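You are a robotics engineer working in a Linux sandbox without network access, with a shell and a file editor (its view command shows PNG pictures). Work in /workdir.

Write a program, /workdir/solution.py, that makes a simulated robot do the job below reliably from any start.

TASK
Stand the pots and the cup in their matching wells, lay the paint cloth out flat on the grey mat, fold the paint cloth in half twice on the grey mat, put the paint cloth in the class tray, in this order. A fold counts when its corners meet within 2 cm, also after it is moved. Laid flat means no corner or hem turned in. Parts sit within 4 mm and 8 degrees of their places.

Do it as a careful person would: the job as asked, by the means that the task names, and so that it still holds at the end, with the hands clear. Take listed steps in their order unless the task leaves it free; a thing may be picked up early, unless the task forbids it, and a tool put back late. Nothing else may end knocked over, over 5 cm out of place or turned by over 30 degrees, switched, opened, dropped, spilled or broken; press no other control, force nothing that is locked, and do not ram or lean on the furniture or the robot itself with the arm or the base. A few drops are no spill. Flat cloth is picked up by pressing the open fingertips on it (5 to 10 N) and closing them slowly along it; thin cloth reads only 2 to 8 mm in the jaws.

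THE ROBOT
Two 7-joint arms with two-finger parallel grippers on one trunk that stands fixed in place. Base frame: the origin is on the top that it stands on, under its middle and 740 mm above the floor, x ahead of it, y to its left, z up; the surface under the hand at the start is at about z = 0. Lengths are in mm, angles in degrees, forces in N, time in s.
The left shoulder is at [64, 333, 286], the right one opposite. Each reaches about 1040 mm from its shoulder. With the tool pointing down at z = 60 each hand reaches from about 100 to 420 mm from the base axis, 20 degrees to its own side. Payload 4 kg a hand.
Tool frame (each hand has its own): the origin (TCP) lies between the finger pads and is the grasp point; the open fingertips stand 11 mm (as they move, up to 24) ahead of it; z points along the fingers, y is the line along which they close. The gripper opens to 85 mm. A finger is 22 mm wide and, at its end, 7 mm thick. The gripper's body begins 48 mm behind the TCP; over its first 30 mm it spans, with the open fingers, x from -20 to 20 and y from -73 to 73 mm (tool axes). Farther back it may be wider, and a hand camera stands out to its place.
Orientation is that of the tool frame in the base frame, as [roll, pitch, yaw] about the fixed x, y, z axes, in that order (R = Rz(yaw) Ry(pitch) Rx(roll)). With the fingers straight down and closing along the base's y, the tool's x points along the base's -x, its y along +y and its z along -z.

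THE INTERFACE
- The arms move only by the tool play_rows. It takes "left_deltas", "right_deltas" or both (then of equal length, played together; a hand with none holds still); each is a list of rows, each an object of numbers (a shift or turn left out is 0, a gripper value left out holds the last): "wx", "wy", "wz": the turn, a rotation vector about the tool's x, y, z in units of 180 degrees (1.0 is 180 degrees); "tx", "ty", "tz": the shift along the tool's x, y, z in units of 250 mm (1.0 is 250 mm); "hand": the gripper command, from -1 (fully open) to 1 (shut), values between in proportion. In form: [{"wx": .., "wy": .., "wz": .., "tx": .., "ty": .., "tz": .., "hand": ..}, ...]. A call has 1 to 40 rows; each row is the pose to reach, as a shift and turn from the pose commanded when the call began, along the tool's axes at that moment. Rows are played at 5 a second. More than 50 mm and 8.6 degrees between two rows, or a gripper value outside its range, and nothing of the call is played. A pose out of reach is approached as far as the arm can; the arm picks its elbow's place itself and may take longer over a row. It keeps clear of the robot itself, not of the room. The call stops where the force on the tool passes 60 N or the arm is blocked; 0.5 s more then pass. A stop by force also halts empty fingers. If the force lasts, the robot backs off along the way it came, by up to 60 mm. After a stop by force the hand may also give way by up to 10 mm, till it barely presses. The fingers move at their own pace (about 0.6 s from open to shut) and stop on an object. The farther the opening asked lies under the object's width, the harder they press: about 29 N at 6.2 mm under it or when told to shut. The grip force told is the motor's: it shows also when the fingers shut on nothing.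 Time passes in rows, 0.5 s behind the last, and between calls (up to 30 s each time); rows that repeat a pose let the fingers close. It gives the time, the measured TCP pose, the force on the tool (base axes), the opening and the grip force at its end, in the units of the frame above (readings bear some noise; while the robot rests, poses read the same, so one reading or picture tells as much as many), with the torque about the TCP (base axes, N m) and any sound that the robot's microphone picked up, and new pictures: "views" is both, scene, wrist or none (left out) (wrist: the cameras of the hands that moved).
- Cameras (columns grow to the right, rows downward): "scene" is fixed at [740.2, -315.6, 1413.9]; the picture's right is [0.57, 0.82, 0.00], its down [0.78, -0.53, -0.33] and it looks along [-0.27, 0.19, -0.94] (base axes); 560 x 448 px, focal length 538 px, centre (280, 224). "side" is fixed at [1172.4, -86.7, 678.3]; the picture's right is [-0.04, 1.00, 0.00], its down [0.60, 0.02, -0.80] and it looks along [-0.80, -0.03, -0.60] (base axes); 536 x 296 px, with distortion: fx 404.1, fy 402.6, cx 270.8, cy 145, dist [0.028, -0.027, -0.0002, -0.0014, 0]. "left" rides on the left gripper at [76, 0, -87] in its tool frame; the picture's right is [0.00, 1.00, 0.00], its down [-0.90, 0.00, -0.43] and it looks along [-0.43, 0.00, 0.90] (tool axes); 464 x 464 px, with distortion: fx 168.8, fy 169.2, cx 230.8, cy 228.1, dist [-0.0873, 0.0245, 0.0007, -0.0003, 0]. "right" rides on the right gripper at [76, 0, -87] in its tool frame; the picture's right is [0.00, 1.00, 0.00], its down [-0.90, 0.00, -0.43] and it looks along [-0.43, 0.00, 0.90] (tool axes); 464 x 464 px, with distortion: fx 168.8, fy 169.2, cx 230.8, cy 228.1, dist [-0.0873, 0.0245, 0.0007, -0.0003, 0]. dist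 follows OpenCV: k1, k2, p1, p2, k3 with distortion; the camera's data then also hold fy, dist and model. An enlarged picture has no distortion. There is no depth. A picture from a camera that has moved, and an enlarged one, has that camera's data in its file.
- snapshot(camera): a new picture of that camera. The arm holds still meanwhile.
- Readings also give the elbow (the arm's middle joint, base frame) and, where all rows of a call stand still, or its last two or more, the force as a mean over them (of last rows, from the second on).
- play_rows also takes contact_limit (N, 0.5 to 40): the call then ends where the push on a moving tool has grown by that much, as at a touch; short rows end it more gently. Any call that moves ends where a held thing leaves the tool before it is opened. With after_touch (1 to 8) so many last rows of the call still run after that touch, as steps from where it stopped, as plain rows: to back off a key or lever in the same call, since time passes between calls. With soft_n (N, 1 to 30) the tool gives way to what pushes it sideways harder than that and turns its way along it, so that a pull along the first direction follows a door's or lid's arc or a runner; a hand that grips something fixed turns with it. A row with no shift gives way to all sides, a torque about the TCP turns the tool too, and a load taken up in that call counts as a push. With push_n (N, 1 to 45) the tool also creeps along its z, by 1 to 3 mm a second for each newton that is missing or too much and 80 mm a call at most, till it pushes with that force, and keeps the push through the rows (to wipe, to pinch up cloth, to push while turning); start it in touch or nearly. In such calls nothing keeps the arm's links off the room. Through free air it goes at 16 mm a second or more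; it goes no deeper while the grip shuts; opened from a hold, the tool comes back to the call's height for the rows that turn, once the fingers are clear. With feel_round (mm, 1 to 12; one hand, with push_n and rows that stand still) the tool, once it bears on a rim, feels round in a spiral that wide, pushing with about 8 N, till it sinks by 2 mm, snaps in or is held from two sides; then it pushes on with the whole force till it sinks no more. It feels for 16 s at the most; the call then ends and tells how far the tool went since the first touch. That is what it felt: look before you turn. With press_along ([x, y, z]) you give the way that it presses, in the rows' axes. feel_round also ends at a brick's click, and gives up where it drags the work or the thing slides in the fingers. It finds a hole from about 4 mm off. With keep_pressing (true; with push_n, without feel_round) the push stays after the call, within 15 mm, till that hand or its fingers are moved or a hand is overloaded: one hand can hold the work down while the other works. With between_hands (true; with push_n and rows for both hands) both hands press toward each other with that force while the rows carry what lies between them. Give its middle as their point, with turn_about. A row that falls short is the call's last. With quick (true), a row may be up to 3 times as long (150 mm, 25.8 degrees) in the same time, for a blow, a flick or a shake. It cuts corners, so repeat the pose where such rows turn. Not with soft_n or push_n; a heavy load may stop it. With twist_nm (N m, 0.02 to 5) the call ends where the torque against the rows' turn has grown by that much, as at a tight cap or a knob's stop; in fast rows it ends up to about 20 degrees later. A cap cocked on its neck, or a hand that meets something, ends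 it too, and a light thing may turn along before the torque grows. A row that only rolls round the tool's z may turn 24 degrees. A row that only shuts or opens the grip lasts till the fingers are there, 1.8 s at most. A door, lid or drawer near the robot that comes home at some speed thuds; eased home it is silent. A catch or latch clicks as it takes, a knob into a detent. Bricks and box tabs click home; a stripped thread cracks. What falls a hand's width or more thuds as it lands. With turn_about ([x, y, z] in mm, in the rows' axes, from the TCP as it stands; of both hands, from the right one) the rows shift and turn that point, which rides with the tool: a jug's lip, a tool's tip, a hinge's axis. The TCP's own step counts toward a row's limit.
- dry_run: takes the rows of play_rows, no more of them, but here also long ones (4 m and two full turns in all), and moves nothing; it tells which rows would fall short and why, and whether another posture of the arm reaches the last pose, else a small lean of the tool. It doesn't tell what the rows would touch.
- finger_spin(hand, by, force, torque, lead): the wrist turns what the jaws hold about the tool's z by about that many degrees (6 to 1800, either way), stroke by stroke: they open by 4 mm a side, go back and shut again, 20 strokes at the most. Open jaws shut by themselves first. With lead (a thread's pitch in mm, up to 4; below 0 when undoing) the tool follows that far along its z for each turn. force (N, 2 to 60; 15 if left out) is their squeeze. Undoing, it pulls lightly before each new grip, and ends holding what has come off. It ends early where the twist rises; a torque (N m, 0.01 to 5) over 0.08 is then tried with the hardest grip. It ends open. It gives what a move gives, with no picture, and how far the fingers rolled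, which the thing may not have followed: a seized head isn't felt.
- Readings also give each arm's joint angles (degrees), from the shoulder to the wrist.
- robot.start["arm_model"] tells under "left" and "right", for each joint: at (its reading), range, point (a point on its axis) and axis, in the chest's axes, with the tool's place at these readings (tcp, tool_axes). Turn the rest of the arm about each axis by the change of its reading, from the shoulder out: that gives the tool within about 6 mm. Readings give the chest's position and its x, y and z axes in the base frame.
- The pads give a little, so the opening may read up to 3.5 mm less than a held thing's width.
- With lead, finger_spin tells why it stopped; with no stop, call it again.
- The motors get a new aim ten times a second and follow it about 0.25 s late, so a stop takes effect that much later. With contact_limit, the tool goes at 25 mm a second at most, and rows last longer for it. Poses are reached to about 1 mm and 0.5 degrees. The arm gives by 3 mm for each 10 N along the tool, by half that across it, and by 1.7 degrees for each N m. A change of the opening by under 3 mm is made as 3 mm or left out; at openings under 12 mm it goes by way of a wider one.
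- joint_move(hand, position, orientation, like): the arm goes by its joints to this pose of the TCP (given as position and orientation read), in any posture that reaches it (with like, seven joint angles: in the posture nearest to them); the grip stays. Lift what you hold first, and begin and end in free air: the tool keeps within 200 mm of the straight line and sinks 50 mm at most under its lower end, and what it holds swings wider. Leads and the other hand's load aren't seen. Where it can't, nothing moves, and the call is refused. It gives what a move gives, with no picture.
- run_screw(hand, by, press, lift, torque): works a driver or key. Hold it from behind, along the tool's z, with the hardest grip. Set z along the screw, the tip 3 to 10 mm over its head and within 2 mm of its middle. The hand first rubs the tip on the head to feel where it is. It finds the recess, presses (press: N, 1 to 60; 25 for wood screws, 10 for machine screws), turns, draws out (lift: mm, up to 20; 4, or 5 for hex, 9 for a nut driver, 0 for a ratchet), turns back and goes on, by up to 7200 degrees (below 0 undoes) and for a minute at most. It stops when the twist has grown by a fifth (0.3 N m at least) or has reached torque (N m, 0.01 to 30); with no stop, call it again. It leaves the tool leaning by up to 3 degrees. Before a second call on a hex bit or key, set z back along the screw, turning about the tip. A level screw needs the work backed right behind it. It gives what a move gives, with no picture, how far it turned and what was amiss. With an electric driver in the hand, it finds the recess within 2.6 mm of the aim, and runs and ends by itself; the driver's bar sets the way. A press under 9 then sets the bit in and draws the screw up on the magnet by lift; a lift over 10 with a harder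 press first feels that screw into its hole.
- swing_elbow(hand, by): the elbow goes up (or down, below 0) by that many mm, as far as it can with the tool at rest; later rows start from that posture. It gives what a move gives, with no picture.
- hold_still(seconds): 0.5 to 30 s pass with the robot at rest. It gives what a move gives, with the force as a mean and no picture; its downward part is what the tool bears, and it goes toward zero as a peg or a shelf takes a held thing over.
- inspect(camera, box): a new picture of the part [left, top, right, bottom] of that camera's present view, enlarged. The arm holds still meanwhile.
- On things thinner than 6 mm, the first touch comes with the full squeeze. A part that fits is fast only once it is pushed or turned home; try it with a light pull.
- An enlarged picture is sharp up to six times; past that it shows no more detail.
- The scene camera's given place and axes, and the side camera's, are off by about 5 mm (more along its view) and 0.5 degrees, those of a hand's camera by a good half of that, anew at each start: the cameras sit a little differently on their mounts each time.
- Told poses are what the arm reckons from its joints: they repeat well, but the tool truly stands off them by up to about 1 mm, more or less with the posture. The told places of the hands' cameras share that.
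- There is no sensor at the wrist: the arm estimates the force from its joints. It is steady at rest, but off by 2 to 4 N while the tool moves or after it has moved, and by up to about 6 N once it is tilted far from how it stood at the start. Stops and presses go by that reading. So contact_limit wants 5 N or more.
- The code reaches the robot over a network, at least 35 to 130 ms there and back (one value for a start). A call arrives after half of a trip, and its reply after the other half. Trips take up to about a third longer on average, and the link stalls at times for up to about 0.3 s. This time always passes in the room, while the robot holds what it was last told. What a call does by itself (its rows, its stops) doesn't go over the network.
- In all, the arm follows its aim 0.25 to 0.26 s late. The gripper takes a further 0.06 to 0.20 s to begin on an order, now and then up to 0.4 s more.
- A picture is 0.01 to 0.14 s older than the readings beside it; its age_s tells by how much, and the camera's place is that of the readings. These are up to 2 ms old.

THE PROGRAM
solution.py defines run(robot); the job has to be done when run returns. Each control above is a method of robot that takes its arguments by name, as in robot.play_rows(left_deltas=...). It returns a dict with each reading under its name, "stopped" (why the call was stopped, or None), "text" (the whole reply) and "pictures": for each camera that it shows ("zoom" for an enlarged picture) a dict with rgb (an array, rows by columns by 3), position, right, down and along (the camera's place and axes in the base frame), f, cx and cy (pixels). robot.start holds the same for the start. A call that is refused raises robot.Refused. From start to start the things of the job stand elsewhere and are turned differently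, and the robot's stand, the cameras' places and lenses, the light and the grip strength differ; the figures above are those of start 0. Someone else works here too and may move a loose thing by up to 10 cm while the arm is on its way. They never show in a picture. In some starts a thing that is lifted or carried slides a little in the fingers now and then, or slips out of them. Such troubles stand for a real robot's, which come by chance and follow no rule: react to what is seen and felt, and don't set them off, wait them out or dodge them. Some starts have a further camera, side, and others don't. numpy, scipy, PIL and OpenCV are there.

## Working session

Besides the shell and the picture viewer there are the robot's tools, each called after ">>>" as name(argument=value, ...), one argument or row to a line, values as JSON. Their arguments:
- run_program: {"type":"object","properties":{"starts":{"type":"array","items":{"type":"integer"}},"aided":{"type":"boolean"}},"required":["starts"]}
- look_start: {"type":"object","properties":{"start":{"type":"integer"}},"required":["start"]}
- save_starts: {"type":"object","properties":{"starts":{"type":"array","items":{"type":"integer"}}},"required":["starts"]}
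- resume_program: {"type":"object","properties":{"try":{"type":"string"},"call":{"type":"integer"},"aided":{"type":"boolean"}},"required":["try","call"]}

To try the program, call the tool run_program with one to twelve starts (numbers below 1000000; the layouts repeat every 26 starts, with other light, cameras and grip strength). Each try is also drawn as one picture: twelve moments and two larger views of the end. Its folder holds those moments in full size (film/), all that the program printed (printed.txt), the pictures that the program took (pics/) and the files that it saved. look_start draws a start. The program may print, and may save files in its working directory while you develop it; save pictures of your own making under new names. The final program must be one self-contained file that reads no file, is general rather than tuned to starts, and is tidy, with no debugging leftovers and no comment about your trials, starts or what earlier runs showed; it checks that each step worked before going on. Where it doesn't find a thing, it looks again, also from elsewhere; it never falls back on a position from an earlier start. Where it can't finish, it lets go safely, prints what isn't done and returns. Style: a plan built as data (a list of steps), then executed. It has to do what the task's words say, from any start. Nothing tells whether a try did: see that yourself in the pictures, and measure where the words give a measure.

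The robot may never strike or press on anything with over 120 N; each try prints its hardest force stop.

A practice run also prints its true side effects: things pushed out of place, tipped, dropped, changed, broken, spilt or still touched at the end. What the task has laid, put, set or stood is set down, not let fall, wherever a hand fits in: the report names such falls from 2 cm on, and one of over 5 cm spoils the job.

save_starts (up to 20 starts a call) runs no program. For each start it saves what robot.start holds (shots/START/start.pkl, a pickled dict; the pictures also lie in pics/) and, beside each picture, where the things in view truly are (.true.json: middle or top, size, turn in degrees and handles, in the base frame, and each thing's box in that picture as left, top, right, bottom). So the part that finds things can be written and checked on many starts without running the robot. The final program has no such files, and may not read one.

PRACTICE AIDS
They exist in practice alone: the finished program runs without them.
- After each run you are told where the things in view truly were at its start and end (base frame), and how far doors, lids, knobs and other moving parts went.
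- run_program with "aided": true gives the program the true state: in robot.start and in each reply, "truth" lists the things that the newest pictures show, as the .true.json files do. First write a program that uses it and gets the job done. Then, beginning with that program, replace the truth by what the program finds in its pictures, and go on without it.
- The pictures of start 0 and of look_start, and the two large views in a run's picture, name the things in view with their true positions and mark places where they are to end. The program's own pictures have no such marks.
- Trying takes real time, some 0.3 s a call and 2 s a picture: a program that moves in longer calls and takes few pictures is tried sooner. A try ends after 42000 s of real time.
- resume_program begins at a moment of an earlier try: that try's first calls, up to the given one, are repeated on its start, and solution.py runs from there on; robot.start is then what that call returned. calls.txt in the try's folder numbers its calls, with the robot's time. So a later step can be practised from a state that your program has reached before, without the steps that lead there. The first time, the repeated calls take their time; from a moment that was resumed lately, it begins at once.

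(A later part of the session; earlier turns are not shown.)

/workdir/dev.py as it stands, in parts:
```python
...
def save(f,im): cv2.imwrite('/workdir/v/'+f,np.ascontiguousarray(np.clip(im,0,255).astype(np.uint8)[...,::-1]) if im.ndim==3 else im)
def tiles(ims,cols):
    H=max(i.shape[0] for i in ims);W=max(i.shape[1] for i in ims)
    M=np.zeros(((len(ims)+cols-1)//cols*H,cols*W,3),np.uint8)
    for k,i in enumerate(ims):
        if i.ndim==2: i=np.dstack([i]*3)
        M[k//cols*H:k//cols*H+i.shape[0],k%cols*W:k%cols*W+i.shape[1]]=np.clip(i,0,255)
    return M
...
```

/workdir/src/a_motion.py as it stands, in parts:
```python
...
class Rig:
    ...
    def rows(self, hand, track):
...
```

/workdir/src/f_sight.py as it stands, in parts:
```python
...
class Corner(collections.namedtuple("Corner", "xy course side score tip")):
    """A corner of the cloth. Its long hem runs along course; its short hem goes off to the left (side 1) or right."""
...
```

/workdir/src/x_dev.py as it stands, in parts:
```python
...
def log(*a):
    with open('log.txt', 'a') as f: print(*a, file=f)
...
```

>>> run_program(
  starts=[0,2,3,5,8,9,10,12,13,22,23,25],
  aided=true,
)

```text
start 0: the program ran to its end; ended at 236 s after 88 calls; force stops 0; side effects: none; picture: runs/020_start0/film.png
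truly, at the start (base frame, mm): white class paint pot middle [245.0, -245.0, 22.0], turned -40.0 degrees; yellow class paint pot middle [120.0, -74.0, 22.0], turned -73.0 degrees; red class paint pot middle [442.0, -197.0, 22.0], turned -99.0 degrees; blue class paint pot middle [374.0, -181.0, 22.0], turned -54.0 degrees; black class paint pot middle [283.0, -163.0, 22.0], turned -77.0 degrees; green rinsing cup middle [539.0, -170.0, 30.0], turned -109.0 degrees; paint cloth middle [259.0, -411.0, 21.0], its own corners [[284.0, -421.0, 1.0], [195.0, -478.0, 1.0], [350.0, -474.0, 1.0], [284.0, -260.0, 2.0]], 28% lying open; grey mat top [410.0, 120.0, 0.0], turned -90.0 degrees; class tray top [522.0, -362.0, 6.0], turned -90.0 degrees; class tray middle [495.0, -362.0, 10.0], turned -90.0 degrees
truly, at the end (base frame, mm): white class paint pot middle [245.0, -244.0, 22.0], turned -39.0 degrees; yellow class paint pot middle [120.0, -74.0, 22.0], turned -73.0 degrees; red class paint pot middle [442.0, -197.0, 22.0], turned -99.0 degrees; blue class paint pot middle [375.0, -175.0, 22.0], turned -51.0 degrees; black class paint pot middle [283.0, -163.0, 22.0], turned -77.0 degrees; green rinsing cup middle [539.0, -170.0, 30.0], turned -109.0 degrees; paint cloth middle [455.0, 207.0, 13.0], its own corners [[375.0, 61.0, 1.0], [552.0, 226.0, 12.0], [570.0, 343.0, 1.0], [346.0, 137.0, 1.0]], 33% lying open; grey mat top [410.0, 120.0, 0.0], turned -90.0 degrees; class tray top [522.0, -362.0, 6.0], turned -90.0 degrees; folded teal t-shirt middle [531.0, 505.0, 31.0], turned -89.0 degrees; folded teal t-shirt middle [530.0, 497.0, 10.0], turned -91.0 degrees; teal t-shirt middle [274.0, 513.0, 31.0], its own corners (two of the hem, then the upper outer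 ends) [[197.0, 506.0, 1.0], [269.0, 516.0, 1.0], [325.0, 412.0, 1.0], [220.0, 588.0, 1.0]], the middle of its top edge [359.0, 489.0, 5.0], 20% lying open; class tray middle [495.0, -362.0, 10.0], turned -90.0 degrees

start 2: the program ran to its end; ended at 282 s after 103 calls; force stops 0; side effects: none; picture: runs/020_start2/film.png
truly, at the start (base frame, mm): white class paint pot middle [363.0, -70.0, 22.0], turned -87.0 degrees; yellow class paint pot middle [197.0, -161.0, 22.0], turned -43.0 degrees; red class paint pot middle [608.0, -68.0, 22.0], turned -25.0 degrees; blue class paint pot middle [234.0, -65.0, 22.0], turned -83.0 degrees; black class paint pot middle [296.0, -84.0, 22.0], turned -132.0 degrees; green rinsing cup middle [521.0, -66.0, 30.0], turned -178.0 degrees; paint cloth middle [229.0, -322.0, 22.0], its own corners [[240.0, -328.0, 1.0], [128.0, -376.0, 2.0], [305.0, -412.0, 1.0], [307.0, -189.0, 1.0]], 29% lying open; grey mat top [410.0, 220.0, 0.0], turned -90.0 degrees; class tray top [522.0, -262.0, 6.0], turned -90.0 degrees; class tray middle [495.0, -262.0, 10.0], turned -90.0 degrees
truly, at the end (base frame, mm): white class paint pot middle [363.0, -70.0, 22.0], turned -87.0 degrees; yellow class paint pot middle [197.0, -161.0, 22.0], turned -43.0 degrees; red class paint pot middle [608.0, -68.0, 22.0], turned -25.0 degrees; blue class paint pot middle [234.0, -65.0, 22.0], turned -83.0 degrees; black class paint pot middle [296.0, -84.0, 22.0], turned -132.0 degrees; green rinsing cup middle [521.0, -66.0, 30.0], turned -178.0 degrees; paint cloth middle [437.0, 164.0, 4.0], its own corners [[509.0, 74.0, 1.0], [474.0, 86.0, 1.0], [510.0, 73.0, 6.0], [511.0, 75.0, 2.0]], 26% lying open; grey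 mat top [410.0, 220.0, 0.0], turned -90.0 degrees; class tray top [522.0, -262.0, 6.0], turned -90.0 degrees; teal t-shirt middle [275.0, 613.0, 31.0], its own corners (two of the hem, then the upper outer ends) [[197.0, 606.0, 1.0], [269.0, 616.0, 1.0], [325.0, 512.0, 1.0], [221.0, 688.0, 1.0]], the middle of its top edge [359.0, 589.0, 5.0], 20% lying open; folded teal t-shirt middle [531.0, 605.0, 31.0], turned -89.0 degrees; folded teal t-shirt middle [530.0, 597.0, 10.0], turned -91.0 degrees; class tray middle [495.0, -262.0, 10.0], turned -90.0 degrees

start 3: the program ran to its end; ended at 147 s after 63 calls; force stops 0; side effects: paint cloth on the floor; picture: runs/020_start3/film.png
truly, at the start (base frame, mm): white class paint pot middle [342.0, -130.0, 22.0], turned -105.0 degrees; yellow class paint pot middle [73.0, -154.0, 22.0], turned -101.0 degrees; red class paint pot middle [458.0, -115.0, 22.0], turned -161.0 degrees; blue class paint pot middle [124.0, -137.0, 22.0], turned 76.0 degrees; black class paint pot middle [286.0, -152.0, 22.0], turned -176.0 degrees; green rinsing cup middle [217.0, -177.0, 30.0], turned 157.0 degrees; paint cloth middle [261.0, -328.0, 20.0], its own corners [[278.0, -332.0, 2.0], [193.0, -413.0, 1.0], [354.0, -360.0, 1.0], [282.0, -171.0, 1.0]], 29% lying open; grey mat top [410.0, 170.0, 0.0], turned -90.0 degrees; class tray top [522.0, -312.0, 6.0], turned -90.0 degrees; class tray middle [495.0, -312.0, 10.0], turned -90.0 degrees
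truly, at the end (base frame, mm): white class paint pot middle [342.0, -130.0, 22.0], turned -105.0 degrees; yellow class paint pot middle [73.0, -154.0, 22.0], turned -101.0 degrees; red class paint pot middle [458.0, -115.0, 22.0], turned -161.0 degrees; blue class paint pot middle [124.0, -137.0, 22.0], turned 76.0 degrees; black class paint pot middle [286.0, -152.0, 22.0], turned -176.0 degrees; green rinsing cup middle [217.0, -177.0, 30.0], turned 157.0 degrees; paint cloth middle [687.0, 123.0, -731.0], its own corners [[723.0, 121.0, -734.0], [640.0, -80.0, -737.0], [809.0, -3.0, -734.0], [694.0, 342.0, -726.0]], 48% lying open; grey mat top [410.0, 170.0, 0.0], turned -90.0 degrees; class tray top [522.0, -312.0, 6.0], turned -90.0 degrees; teal t-shirt middle [275.0, 563.0, 31.0], its own corners (two of the hem, then the upper outer ends) [[197.0, 556.0, 1.0], [269.0, 566.0, 1.0], [325.0, 462.0, 1.0], [221.0, 638.0, 1.0]], the middle of its top edge [359.0, 539.0, 5.0], 20% lying open; folded teal t-shirt middle [531.0, 555.0, 31.0], turned -89.0 degrees; folded teal t-shirt middle [530.0, 547.0, 10.0], turned -91.0 degrees

start 5: the program ran to its end; ended at 185 s after 77 calls; force stops 0; side effects: none; picture: runs/020_start5/film.png
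truly, at the start (base frame, mm): white class paint pot middle [204.0, -192.0, 22.0], turned 88.0 degrees; yellow class paint pot middle [373.0, -123.0, 22.0], turned 57.0 degrees; red class paint pot middle [487.0, -133.0, 22.0], turned -114.0 degrees; blue class paint pot middle [69.0, -111.0, 22.0], turned 149.0 degrees; black class paint pot middle [287.0, -138.0, 22.0], turned -106.0 degrees; green rinsing cup middle [651.0, -127.0, 30.0], turned -101.0 degrees; paint cloth middle [243.0, -375.0, 22.0], its own corners [[257.0, -385.0, 1.0], [166.0, -437.0, 1.0], [328.0, -409.0, 1.0], [273.0, -213.0, 2.0]], 29% lying open; grey mat top [410.0, 170.0, 0.0], turned -90.0 degrees; class tray top [522.0, -312.0, 6.0], turned -90.0 degrees; class tray middle [495.0, -312.0, 10.0], turned -90.0 degrees
truly, at the end (base frame, mm): white class paint pot middle [204.0, -192.0, 22.0], turned 88.0 degrees; yellow class paint pot middle [373.0, -123.0, 22.0], turned 57.0 degrees; red class paint pot middle [487.0, -133.0, 22.0], turned -114.0 degrees; blue class paint pot middle [69.0, -111.0, 22.0], turned 149.0 degrees; black class paint pot middle [286.0, -137.0, 22.0], turned -106.0 degrees; green rinsing cup middle [651.0, -127.0, 30.0], turned -101.0 degrees; paint cloth middle [435.0, 115.0, 4.0], its own corners [[497.0, 21.0, 3.0], [484.0, 15.0, 1.0], [497.0, 19.0, 15.0], [501.0, 20.0, 5.0]], 27% lying open; grey mat top [410.0, 170.0, 0.0], turned -90.0 degrees; class tray top [522.0, -312.0, 6.0], turned -90.0 degrees; teal t-shirt middle [275.0, 563.0, 31.0], its own corners (two of the hem, then the upper outer ends) [[197.0, 556.0, 1.0], [269.0, 566.0, 1.0], [325.0, 462.0, 1.0], [221.0, 638.0, 1.0]], the middle of its top edge [359.0, 539.0, 5.0], 20%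 lying open; folded teal t-shirt middle [531.0, 555.0, 31.0], turned -89.0 degrees; folded teal t-shirt middle [530.0, 547.0, 10.0], turned -91.0 degrees; class tray middle [495.0, -312.0, 10.0], turned -90.0 degrees

start 8: the program ran to its end; ended at 277 s after 114 calls; force stops 0; side effects: none; picture: runs/020_start8/film.png
truly, at the start (base frame, mm): white class paint pot middle [358.0, -126.0, 22.0], turned -65.0 degrees; yellow class paint pot middle [181.0, -221.0, 22.0], turned -147.0 degrees; red class paint pot middle [432.0, -144.0, 22.0], turned -127.0 degrees; blue class paint pot middle [281.0, -115.0, 22.0], turned 45.0 degrees; black class paint pot middle [583.0, -137.0, 22.0], turned 12.0 degrees; green rinsing cup middle [520.0, -132.0, 30.0], turned -80.0 degrees; paint cloth middle [249.0, -365.0, 23.0], its own corners [[258.0, -368.0, 1.0], [164.0, -434.0, 4.0], [336.0, -397.0, 1.0], [287.0, -205.0, 1.0]], 27% lying open; grey mat top [410.0, 170.0, 0.0], turned -90.0 degrees; class tray top [522.0, -312.0, 6.0], turned -90.0 degrees; class tray middle [495.0, -312.0, 10.0], turned -90.0 degrees
truly, at the end (base frame, mm): white class paint pot middle [358.0, -126.0, 22.0], turned -65.0 degrees; yellow class paint pot middle [181.0, -221.0, 22.0], turned -147.0 degrees; red class paint pot middle [469.0, -97.0, 15.0], turned -168.0 degrees; blue class paint pot middle [281.0, -115.0, 22.0], turned 45.0 degrees; black class paint pot middle [583.0, -137.0, 22.0], turned 12.0 degrees; green rinsing cup middle [520.0, -132.0, 30.0], turned -80.0 degrees; paint cloth middle [483.0, 125.0, 2.0], its own corners [[590.0, -72.0, 1.0], [606.0, 293.0, 18.0], [349.0, 325.0, 6.0], [364.0, -54.0, 1.0]], 93% lying open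; grey mat top [410.0, 170.0, 0.0], turned -90.0 degrees; class tray top [522.0, -312.0, 6.0], turned -90.0 degrees; class tray middle [495.0, -312.0, 10.0], turned -90.0 degrees; folded teal t-shirt middle [530.0, 547.0, 10.0], turned -91.0 degrees; teal t-shirt middle [275.0, 563.0, 31.0], its own corners (two of the hem, then the upper outer ends) [[197.0, 556.0, 1.0], [269.0, 566.0, 1.0], [325.0, 462.0, 1.0], [221.0, 638.0, 1.0]], the middle of its top edge [359.0, 539.0, 5.0], 20% lying open; folded teal t-shirt middle [531.0, 555.0, 31.0], turned -89.0 degrees

start 9: the program ran to its end; ended at 183 s after 66 calls; force stops 0; side effects: none; picture: runs/020_start9/film.png
truly, at the start (base frame, mm): white class paint pot middle [310.0, -127.0, 22.0], turned -57.0 degrees; yellow class paint pot middle [156.0, -267.0, 22.0], turned -111.0 degrees; red class paint pot middle [145.0, 9.0, 22.0], turned -158.0 degrees; blue class paint pot middle [82.0, -86.0, 22.0], turned -102.0 degrees; black class paint pot middle [247.0, -118.0, 22.0], turned -139.0 degrees; green rinsing cup middle [426.0, -130.0, 30.0], turned -177.0 degrees; paint cloth middle [253.0, -362.0, 23.0], its own corners [[279.0, -360.0, 1.0], [191.0, -430.0, 1.0], [328.0, -426.0, 13.0], [289.0, -217.0, 1.0]], 27% lying open; grey mat top [410.0, 170.0, 0.0], turned -90.0 degrees; class tray top [522.0, -312.0, 6.0], turned -90.0 degrees; class tray middle [495.0, -312.0, 10.0], turned -90.0 degrees
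truly, at the end (base frame, mm): white class paint pot middle [310.0, -127.0, 22.0], turned -57.0 degrees; yellow class paint pot middle [156.0, -267.0, 22.0], turned -111.0 degrees; red class paint pot middle [145.0, 9.0, 22.0], turned -158.0 degrees; blue class paint pot middle [82.0, -86.0, 22.0], turned -102.0 degrees; black class paint pot middle [247.0, -118.0, 22.0], turned -139.0 degrees; green rinsing cup middle [426.0, -130.0, 30.0], turned -177.0 degrees; paint cloth middle [433.0, 115.0, 5.0], its own corners [[492.0, 19.0, 2.0], [459.0, 25.0, 9.0], [497.0, 19.0, 12.0], [496.0, 21.0, 8.0]], 26% lying open; grey mat top [410.0, 170.0, 0.0], turned -90.0 degrees; class tray top [522.0, -312.0, 6.0], turned -90.0 degrees; teal t-shirt middle [274.0, 563.0, 31.0], its own corners (two of the hem, then the upper outer ends) [[197.0, 556.0, 1.0], [269.0, 566.0, 1.0], [325.0, 462.0, 1.0], [220.0, 638.0, 1.0]], the middle of its top edge [359.0, 539.0, 5.0], 20% lying open; folded teal t-shirt middle [531.0, 555.0, 31.0], turned -89.0 degrees; folded teal t-shirt middle [530.0, 547.0, 10.0], turned -91.0 degrees; class tray middle [495.0, -312.0, 10.0], turned -90.0 degrees

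start 10: the program ran to its end; ended at 206 s after 86 calls; force stops 0; side effects: paint cloth on the floor; picture: runs/020_start10/film.png
truly, at the start (base frame, mm): white class paint pot middle [305.0, -75.0, 22.0], turned -164.0 degrees; yellow class paint pot middle [88.0, -228.0, 22.0], turned 54.0 degrees; red class paint pot middle [368.0, -106.0, 22.0], turned -90.0 degrees; blue class paint pot middle [160.0, -71.0, 22.0], turned -90.0 degrees; black class paint pot middle [67.0, -90.0, 22.0], turned 82.0 degrees; green rinsing cup middle [496.0, -70.0, 30.0], turned -102.0 degrees; paint cloth middle [210.0, -327.0, 22.0], its own corners [[234.0, -326.0, 1.0], [135.0, -421.0, 1.0], [302.0, -382.0, 1.0], [250.0, -173.0, 2.0]], 30% lying open; grey mat top [360.0, 220.0, 0.0], turned -90.0 degrees; class tray top [472.0, -262.0, 6.0], turned -90.0 degrees; class tray middle [445.0, -262.0, 10.0], turned -90.0 degrees
truly, at the end (base frame, mm): white class paint pot middle [305.0, -75.0, 22.0], turned -164.0 degrees; yellow class paint pot middle [88.0, -228.0, 22.0], turned 54.0 degrees; red class paint pot middle [368.0, -106.0, 22.0], turned -90.0 degrees; blue class paint pot middle [160.0, -71.0, 22.0], turned -90.0 degrees; black class paint pot middle [67.0, -90.0, 22.0], turned 82.0 degrees; green rinsing cup middle [496.0, -70.0, 30.0], turned -102.0 degrees; paint cloth middle [645.0, 139.0, -729.0], its own corners [[755.0, 92.0, -737.0], [711.0, 320.0, -739.0], [713.0, 99.0, -734.0], [621.0, -66.0, -739.0]], 37% lying open; grey mat top [360.0, 220.0, 0.0], turned -90.0 degrees; class tray top [472.0, -262.0, 6.0], turned -90.0 degrees; folded teal t-shirt middle [481.0, 605.0, 31.0], turned -89.0 degrees; folded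 teal t-shirt middle [480.0, 597.0, 10.0], turned -91.0 degrees; teal t-shirt middle [224.0, 613.0, 31.0], its own corners (two of the hem, then the upper outer ends) [[147.0, 606.0, 1.0], [219.0, 616.0, 1.0], [275.0, 512.0, 1.0], [170.0, 688.0, 1.0]], the middle of its top edge [309.0, 589.0, 5.0], 20% lying open

start 12: the program ran to its end; ended at 156 s after 63 calls; force stops 0; side effects: paint cloth on the floor; picture: runs/020_start12/film.png
truly, at the start (base frame, mm): white class paint pot middle [406.0, -148.0, 22.0], turned -89.0 degrees; yellow class paint pot middle [183.0, -264.0, 22.0], turned -12.0 degrees; red class paint pot middle [466.0, -110.0, 22.0], turned -59.0 degrees; blue class paint pot middle [95.0, -57.0, 22.0], turned -180.0 degrees; black class paint pot middle [175.0, -114.0, 22.0], turned 29.0 degrees; green rinsing cup middle [630.0, -115.0, 30.0], turned 100.0 degrees; paint cloth middle [250.0, -387.0, 23.0], its own corners [[271.0, -391.0, 1.0], [174.0, -449.0, 1.0], [324.0, -468.0, 1.0], [300.0, -241.0, 1.0]], 27% lying open; grey mat top [410.0, 170.0, 0.0], turned -90.0 degrees; class tray top [522.0, -312.0, 6.0], turned -90.0 degrees; class tray middle [495.0, -312.0, 10.0], turned -90.0 degrees
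truly, at the end (base frame, mm): white class paint pot middle [406.0, -148.0, 22.0], turned -89.0 degrees; yellow class paint pot middle [183.0, -264.0, 22.0], turned -12.0 degrees; red class paint pot middle [466.0, -110.0, 22.0], turned -59.0 degrees; blue class paint pot middle [95.0, -57.0, 22.0], turned -180.0 degrees; black class paint pot middle [175.0, -114.0, 22.0], turned 29.0 degrees; green rinsing cup middle [630.0, -115.0, 30.0], turned 100.0 degrees; paint cloth middle [756.0, 186.0, -734.0], its own corners [[855.0, 335.0, -737.0], [826.0, -18.0, -739.0], [577.0, 68.0, -739.0], [755.0, 379.0, -737.0]], 69% lying open; grey mat top [410.0, 170.0, 0.0], turned -90.0 degrees; class tray top [522.0, -312.0, 6.0], turned -90.0 degrees; teal t-shirt middle [275.0, 563.0, 31.0], its own corners (two of the hem, then the upper outer ends) [[197.0, 556.0, 1.0], [269.0, 566.0, 1.0], [325.0, 462.0, 1.0], [221.0, 638.0, 1.0]], the middle of its top edge [359.0, 539.0, 5.0], 20% lying open; folded teal t-shirt middle [531.0, 555.0, 31.0], turned -89.0 degrees; folded teal t-shirt middle [530.0, 547.0, 10.0], turned -91.0 degrees

start 13: the program ran to its end; ended at 241 s after 98 calls; force stops 0; side effects: none; picture: runs/020_start13/film.png
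truly, at the start (base frame, mm): white class paint pot middle [305.0, -159.0, 22.0], turned -113.0 degrees; yellow class paint pot middle [204.0, -222.0, 22.0], turned -140.0 degrees; red class paint pot middle [371.0, -145.0, 22.0], turned -104.0 degrees; blue class paint pot middle [84.0, 64.0, 22.0], turned -81.0 degrees; black class paint pot middle [90.0, -58.0, 22.0], turned -130.0 degrees; green rinsing cup middle [543.0, -123.0, 30.0], turned 70.0 degrees; paint cloth middle [273.0, -345.0, 19.0], its own corners [[287.0, -344.0, 1.0], [193.0, -434.0, 4.0], [363.0, -382.0, 1.0], [282.0, -192.0, 1.0]], 28% lying open; grey mat top [410.0, 170.0, 0.0], turned -90.0 degrees; class tray top [522.0, -312.0, 6.0], turned -90.0 degrees; class tray middle [495.0, -312.0, 10.0], turned -90.0 degrees
truly, at the end (base frame, mm): white class paint pot middle [305.0, -160.0, 22.0], turned -112.0 degrees; yellow class paint pot middle [204.0, -222.0, 22.0], turned -140.0 degrees; red class paint pot middle [371.0, -145.0, 22.0], turned -104.0 degrees; blue class paint pot middle [84.0, 64.0, 22.0], turned -81.0 degrees; black class paint pot middle [90.0, -58.0, 22.0], turned -130.0 degrees; green rinsing cup middle [543.0, -123.0, 30.0], turned 70.0 degrees; paint cloth middle [499.0, 126.0, 1.0], its own corners [[636.0, -68.0, 1.0], [635.0, 320.0, 4.0], [360.0, 323.0, 1.0], [378.0, -52.0, 1.0]], 99% lying open; grey mat top [410.0, 170.0, 0.0], turned -90.0 degrees; class tray top [522.0, -312.0, 6.0], turned -90.0 degrees; class tray middle [495.0, -312.0, 10.0], turned -90.0 degrees; folded teal t-shirt middle [530.0, 547.0, 10.0], turned -91.0 degrees; teal t-shirt middle [274.0, 563.0, 31.0], its own corners (two of the hem, then the upper outer ends) [[197.0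, 556.0, 1.0], [269.0, 566.0, 1.0], [325.0, 462.0, 1.0], [220.0, 638.0, 1.0]], the middle of its top edge [359.0, 539.0, 5.0], 20% lying open; folded teal t-shirt middle [531.0, 555.0, 31.0], turned -89.0 degrees

start 22: the program ran to its end; ended at 247 s after 94 calls; force stops 0; side effects: none; picture: runs/020_start22/film.png
truly, at the start (base frame, mm): white class paint pot middle [277.0, -277.0, 22.0], turned -157.0 degrees; yellow class paint pot middle [139.0, -286.0, 22.0], turned 29.0 degrees; red class paint pot middle [361.0, -266.0, 22.0], turned -36.0 degrees; blue class paint pot middle [-9.0, -161.0, 22.0], turned -63.0 degrees; black class paint pot middle [589.0, -275.0, 22.0], turned -3.0 degrees; green rinsing cup middle [479.0, -290.0, 30.0], turned -130.0 degrees; paint cloth middle [208.0, -515.0, 21.0], its own corners [[230.0, -519.0, 1.0], [141.0, -590.0, 1.0], [275.0, -579.0, 1.0], [237.0, -365.0, 1.0]], 28% lying open; grey mat top [360.0, 20.0, 0.0], turned -90.0 degrees; class tray top [472.0, -462.0, 6.0], turned -90.0 degrees; class tray middle [445.0, -462.0, 10.0], turned -90.0 degrees
truly, at the end (base frame, mm): white class paint pot middle [277.0, -277.0, 22.0], turned -157.0 degrees; yellow class paint pot middle [139.0, -286.0, 22.0], turned 29.0 degrees; red class paint pot middle [361.0, -266.0, 22.0], turned -36.0 degrees; blue class paint pot middle [-9.0, -161.0, 22.0], turned -63.0 degrees; black class paint pot middle [589.0, -275.0, 22.0], turned -3.0 degrees; green rinsing cup middle [479.0, -290.0, 30.0], turned -130.0 degrees; paint cloth middle [373.0, 1.0, 2.0], its own corners [[506.0, 136.0, 1.0], [192.0, 125.0, 13.0], [179.0, -137.0, 1.0], [506.0, -133.0, 1.0]], 92% lying open; grey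 mat top [360.0, 20.0, 0.0], turned -90.0 degrees; class tray top [472.0, -462.0, 6.0], turned -90.0 degrees; teal t-shirt middle [224.0, 413.0, 31.0], its own corners (two of the hem, then the upper outer ends) [[147.0, 406.0, 1.0], [219.0, 416.0, 1.0], [275.0, 312.0, 1.0], [170.0, 488.0, 1.0]], the middle of its top edge [309.0, 389.0, 5.0], 20% lying open; folded teal t-shirt middle [480.0, 397.0, 10.0], turned -91.0 degrees; folded teal t-shirt middle [481.0, 405.0, 31.0], turned -89.0 degrees; class tray middle [445.0, -462.0, 10.0], turned -90.0 degrees

start 23: the program ran to its end; ended at 275 s after 111 calls; force stops 1, the hardest at 60 N; side effects: none; picture: runs/020_start23/film.png
truly, at the start (base frame, mm): white class paint pot middle [380.0, -257.0, 22.0], turned 97.0 degrees; yellow class paint pot middle [177.0, -342.0, 22.0], turned -142.0 degrees; red class paint pot middle [468.0, -256.0, 22.0], turned -100.0 degrees; blue class paint pot middle [56.0, -142.0, 22.0], turned 165.0 degrees; black class paint pot middle [236.0, -287.0, 22.0], turned 20.0 degrees; green rinsing cup middle [609.0, -220.0, 30.0], turned 96.0 degrees; paint cloth middle [268.0, -467.0, 24.0], its own corners [[279.0, -467.0, 1.0], [181.0, -535.0, 4.0], [360.0, -507.0, 1.0], [314.0, -317.0, 1.0]], 27% lying open; grey mat top [410.0, 70.0, 0.0], turned -90.0 degrees; class tray top [522.0, -412.0, 6.0], turned -90.0 degrees; class tray middle [495.0, -412.0, 10.0], turned -90.0 degrees
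truly, at the end (base frame, mm): white class paint pot middle [399.0, -253.0, 22.0], turned 75.0 degrees; yellow class paint pot middle [177.0, -342.0, 22.0], turned -142.0 degrees; red class paint pot middle [468.0, -256.0, 22.0], turned -100.0 degrees; blue class paint pot middle [56.0, -142.0, 22.0], turned 165.0 degrees; black class paint pot middle [235.0, -289.0, 22.0], turned 22.0 degrees; green rinsing cup middle [609.0, -220.0, 30.0], turned 96.0 degrees; paint cloth middle [489.0, 19.0, 1.0], its own corners [[340.0, 209.0, 1.0], [378.0, -167.0, 1.0], [638.0, -169.0, 1.0], [617.0, 222.0, 1.0]], 100% lying open; grey mat top [410.0, 70.0, 0.0], turned -90.0 degrees; class tray top [522.0, -412.0, 6.0], turned -90.0 degrees; class tray middle [495.0, -412.0, 10.0], turned -90.0 degrees; folded teal t-shirt middle [530.0, 447.0, 10.0], turned -91.0 degrees; folded teal t-shirt middle [531.0, 455.0, 31.0], turned -89.0 degrees; teal t-shirt middle [274.0, 463.0, 31.0], its own corners (two of the hem, then the upper outer ends) [[197.0, 456.0, 1.0], [269.0, 466.0, 1.0], [325.0, 362.0, 1.0], [220.0, 538.0, 1.0]], the middle of its top edge [359.0, 439.0, 5.0], 20% lying open

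start 25: the program ran to its end; ended at 270 s after 108 calls; force stops 0; side effects: paint cloth on the floor; picture: runs/020_start25/film.png
truly, at the start (base frame, mm): white class paint pot middle [21.0, -197.0, 22.0], turned 125.0 degrees; yellow class paint pot middle [68.0, -52.0, 22.0], turned 20.0 degrees; red class paint pot middle [557.0, -180.0, 22.0], turned 42.0 degrees; blue class paint pot middle [106.0, -170.0, 22.0], turned 109.0 degrees; black class paint pot middle [307.0, -207.0, 22.0], turned -84.0 degrees; green rinsing cup middle [382.0, -164.0, 30.0], turned 55.0 degrees; paint cloth middle [182.0, -384.0, 24.0], its own corners [[195.0, -380.0, 1.0], [97.0, -451.0, 3.0], [266.0, -420.0, 1.0], [229.0, -237.0, 1.0]], 26% lying open; grey mat top [360.0, 120.0, 0.0], turned -90.0 degrees; class tray top [472.0, -362.0, 6.0], turned -90.0 degrees; class tray middle [445.0, -362.0, 10.0], turned -90.0 degrees
truly, at the end (base frame, mm): white class paint pot middle [21.0, -197.0, 22.0], turned 125.0 degrees; yellow class paint pot middle [68.0, -52.0, 22.0], turned 20.0 degrees; red class paint pot middle [557.0, -183.0, 22.0], turned 41.0 degrees; blue class paint pot middle [106.0, -170.0, 22.0], turned 109.0 degrees; black class paint pot middle [307.0, -207.0, 22.0], turned -84.0 degrees; green rinsing cup middle [382.0, -164.0, 30.0], turned 55.0 degrees; paint cloth middle [640.0, 41.0, -728.0], its own corners [[603.0, -179.0, -739.0], [645.0, 117.0, -715.0], [721.0, 252.0, -739.0], [611.0, -17.0, -726.0]], 32% lying open; grey mat top [360.0, 120.0, 0.0], turned -90.0 degrees; class tray top [472.0, -362.0, 6.0], turned -90.0 degrees; folded teal t-shirt middle [481.0, 505.0, 31.0], turned -89.0 degrees; folded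 teal t-shirt middle [480.0, 497.0, 10.0], turned -91.0 degrees; teal t-shirt middle [225.0, 513.0, 31.0], its own corners (two of the hem, then the upper outer ends) [[147.0, 506.0, 1.0], [219.0, 516.0, 1.0], [275.0, 412.0, 1.0], [171.0, 588.0, 1.0]], the middle of its top edge [309.0, 489.0, 5.0], 20% lying open
```

```bash
cd /workdir
cat > sh.sh <<'E'
#!/bin/sh
# short log: sh.sh RUN START [pattern]
grep -E "${3:-^(V|MAT|SIGHT|PINCH|SPAN|PEEK (edge|over)|MISHAP|FLAT|FOLD|MISM|.*Trouble|.*Error|   sides|  plan)}" runs/$1_start$2/log.txt | sed 's/Corner(xy=array(\([^)]*\)), course=np.float64(\([-0-9]*\)[^)]*)[^)]*)/K/; s/np.float64//g; s/, /,/g; s/array([^)]*)//g' | cut -c1-${W:-190}
E
chmod +x sh.sh; for s in 3 12 10 25; do echo == $s; ./sh.sh 020 $s '^(MAT|SPAN (long|short)|PEEK (edge|over)|MISHAP)'; done; for s in 0 2 5 8 9 13 22 23; do echo == $s $(./sh.sh 020 $s '^(MAT)' | grep -o 'edge.*'); done
```

```text
== 3
MAT Mat(centre=,far=(661.0),edge=(699.0))
SPAN long 395
PEEK edge None ('[[536,235,5],[728,-78,-24],[545,13,1],[744,336,2]]',0.54)
PEEK over None ('[[723,121,-734],[640,-80,-737],[809,-3,-734],[694,342,-726]]',0.48)
== 12
MAT Mat(centre=,far=(658.0),edge=(699.0))
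SPAN long 395
PEEK edge None ('[[757,238,8],[738,-85,10],[746,73,-80],[749,333,-5]]',0.2)
PEEK over None ('[[855,335,-737],[826,-18,-739],[577,68,-739],[755,379,-737]]',0.69)
== 10
MAT Mat(centre=,far=(610.0),edge=(651.0))
MISHAP no corner came to lie open
SPAN long 394
PEEK edge None ('[[663,-3,9],[669,386,-7],[455,308,5],[582,-33,1]]',0.59)
PEEK over None ('[[755,92,-737],[711,320,-739],[713,99,-734],[621,-66,-739]]',0.37)
== 25
MAT Mat(centre=,far=(610.0),edge=(651.0))
MISHAP the cloth left the left hand
MISHAP no corner of the cloth lay open
SPAN long 378
PEEK edge None ('[[540,-158,1],[483,215,1],[695,274,1],[693,-72,-25]]',0.74)
PEEK over None ('[[603,-179,-739],[645,117,-715],[721,252,-739],[611,-17,-726]]',0.32)
== 0 edge=(696.0))
== 2 edge=(702.0))
== 5 edge=(699.0))
== 8 edge=(699.0))
== 9 edge=(699.0))
== 13 edge=(699.0))
== 22 edge=(651.0))
== 23 edge=(699.0))
```

```bash
cd /workdir; cat > sights.py <<'E'
import sys,glob,os,cv2,numpy as np,dev
run=sys.argv[1]; rows=[]; sz=int(os.environ.get('SZ',150)); mx=int(os.environ.get('MAX',10))
for s in sys.argv[2:]:
    s,_,sel=s.partition(':'); fs=sorted(glob.glob(f'runs/{run}_start{s}/sight*.png')); ims=[]
    for f in fs:
        k=int(f[-6:-4])
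        if sel and str(k) not in sel.split(','): continue
        im=cv2.imread(f)[...,::-1]; m=int(os.environ.get('CROP',30)); im=im[m:-m,m:-m]
        im=cv2.resize(im,(sz,sz),interpolation=cv2.INTER_AREA if sz<im.shape[0] else cv2.INTER_CUBIC); cv2.putText(im,f'{s}:{k}',(2,11),0,0.4,(255,255,0),1); ims.append(im)
    rows.append(ims[:mx])
n=max(map(len,rows)); z=np.zeros((sz,sz,3),np.uint8)
dev.save('a.png',dev.tiles([i for r in rows for i in r],int(os.environ['COLS'])) if os.environ.get('COLS') else dev.tiles([i for r in rows for i in r+[z]*(n-len(r))],n))
E
SZ=140 MAX=11 python3 sights.py 020 0 2 3 5 8 9 10 12 13 22 23 25
```

```text
(no output)
```

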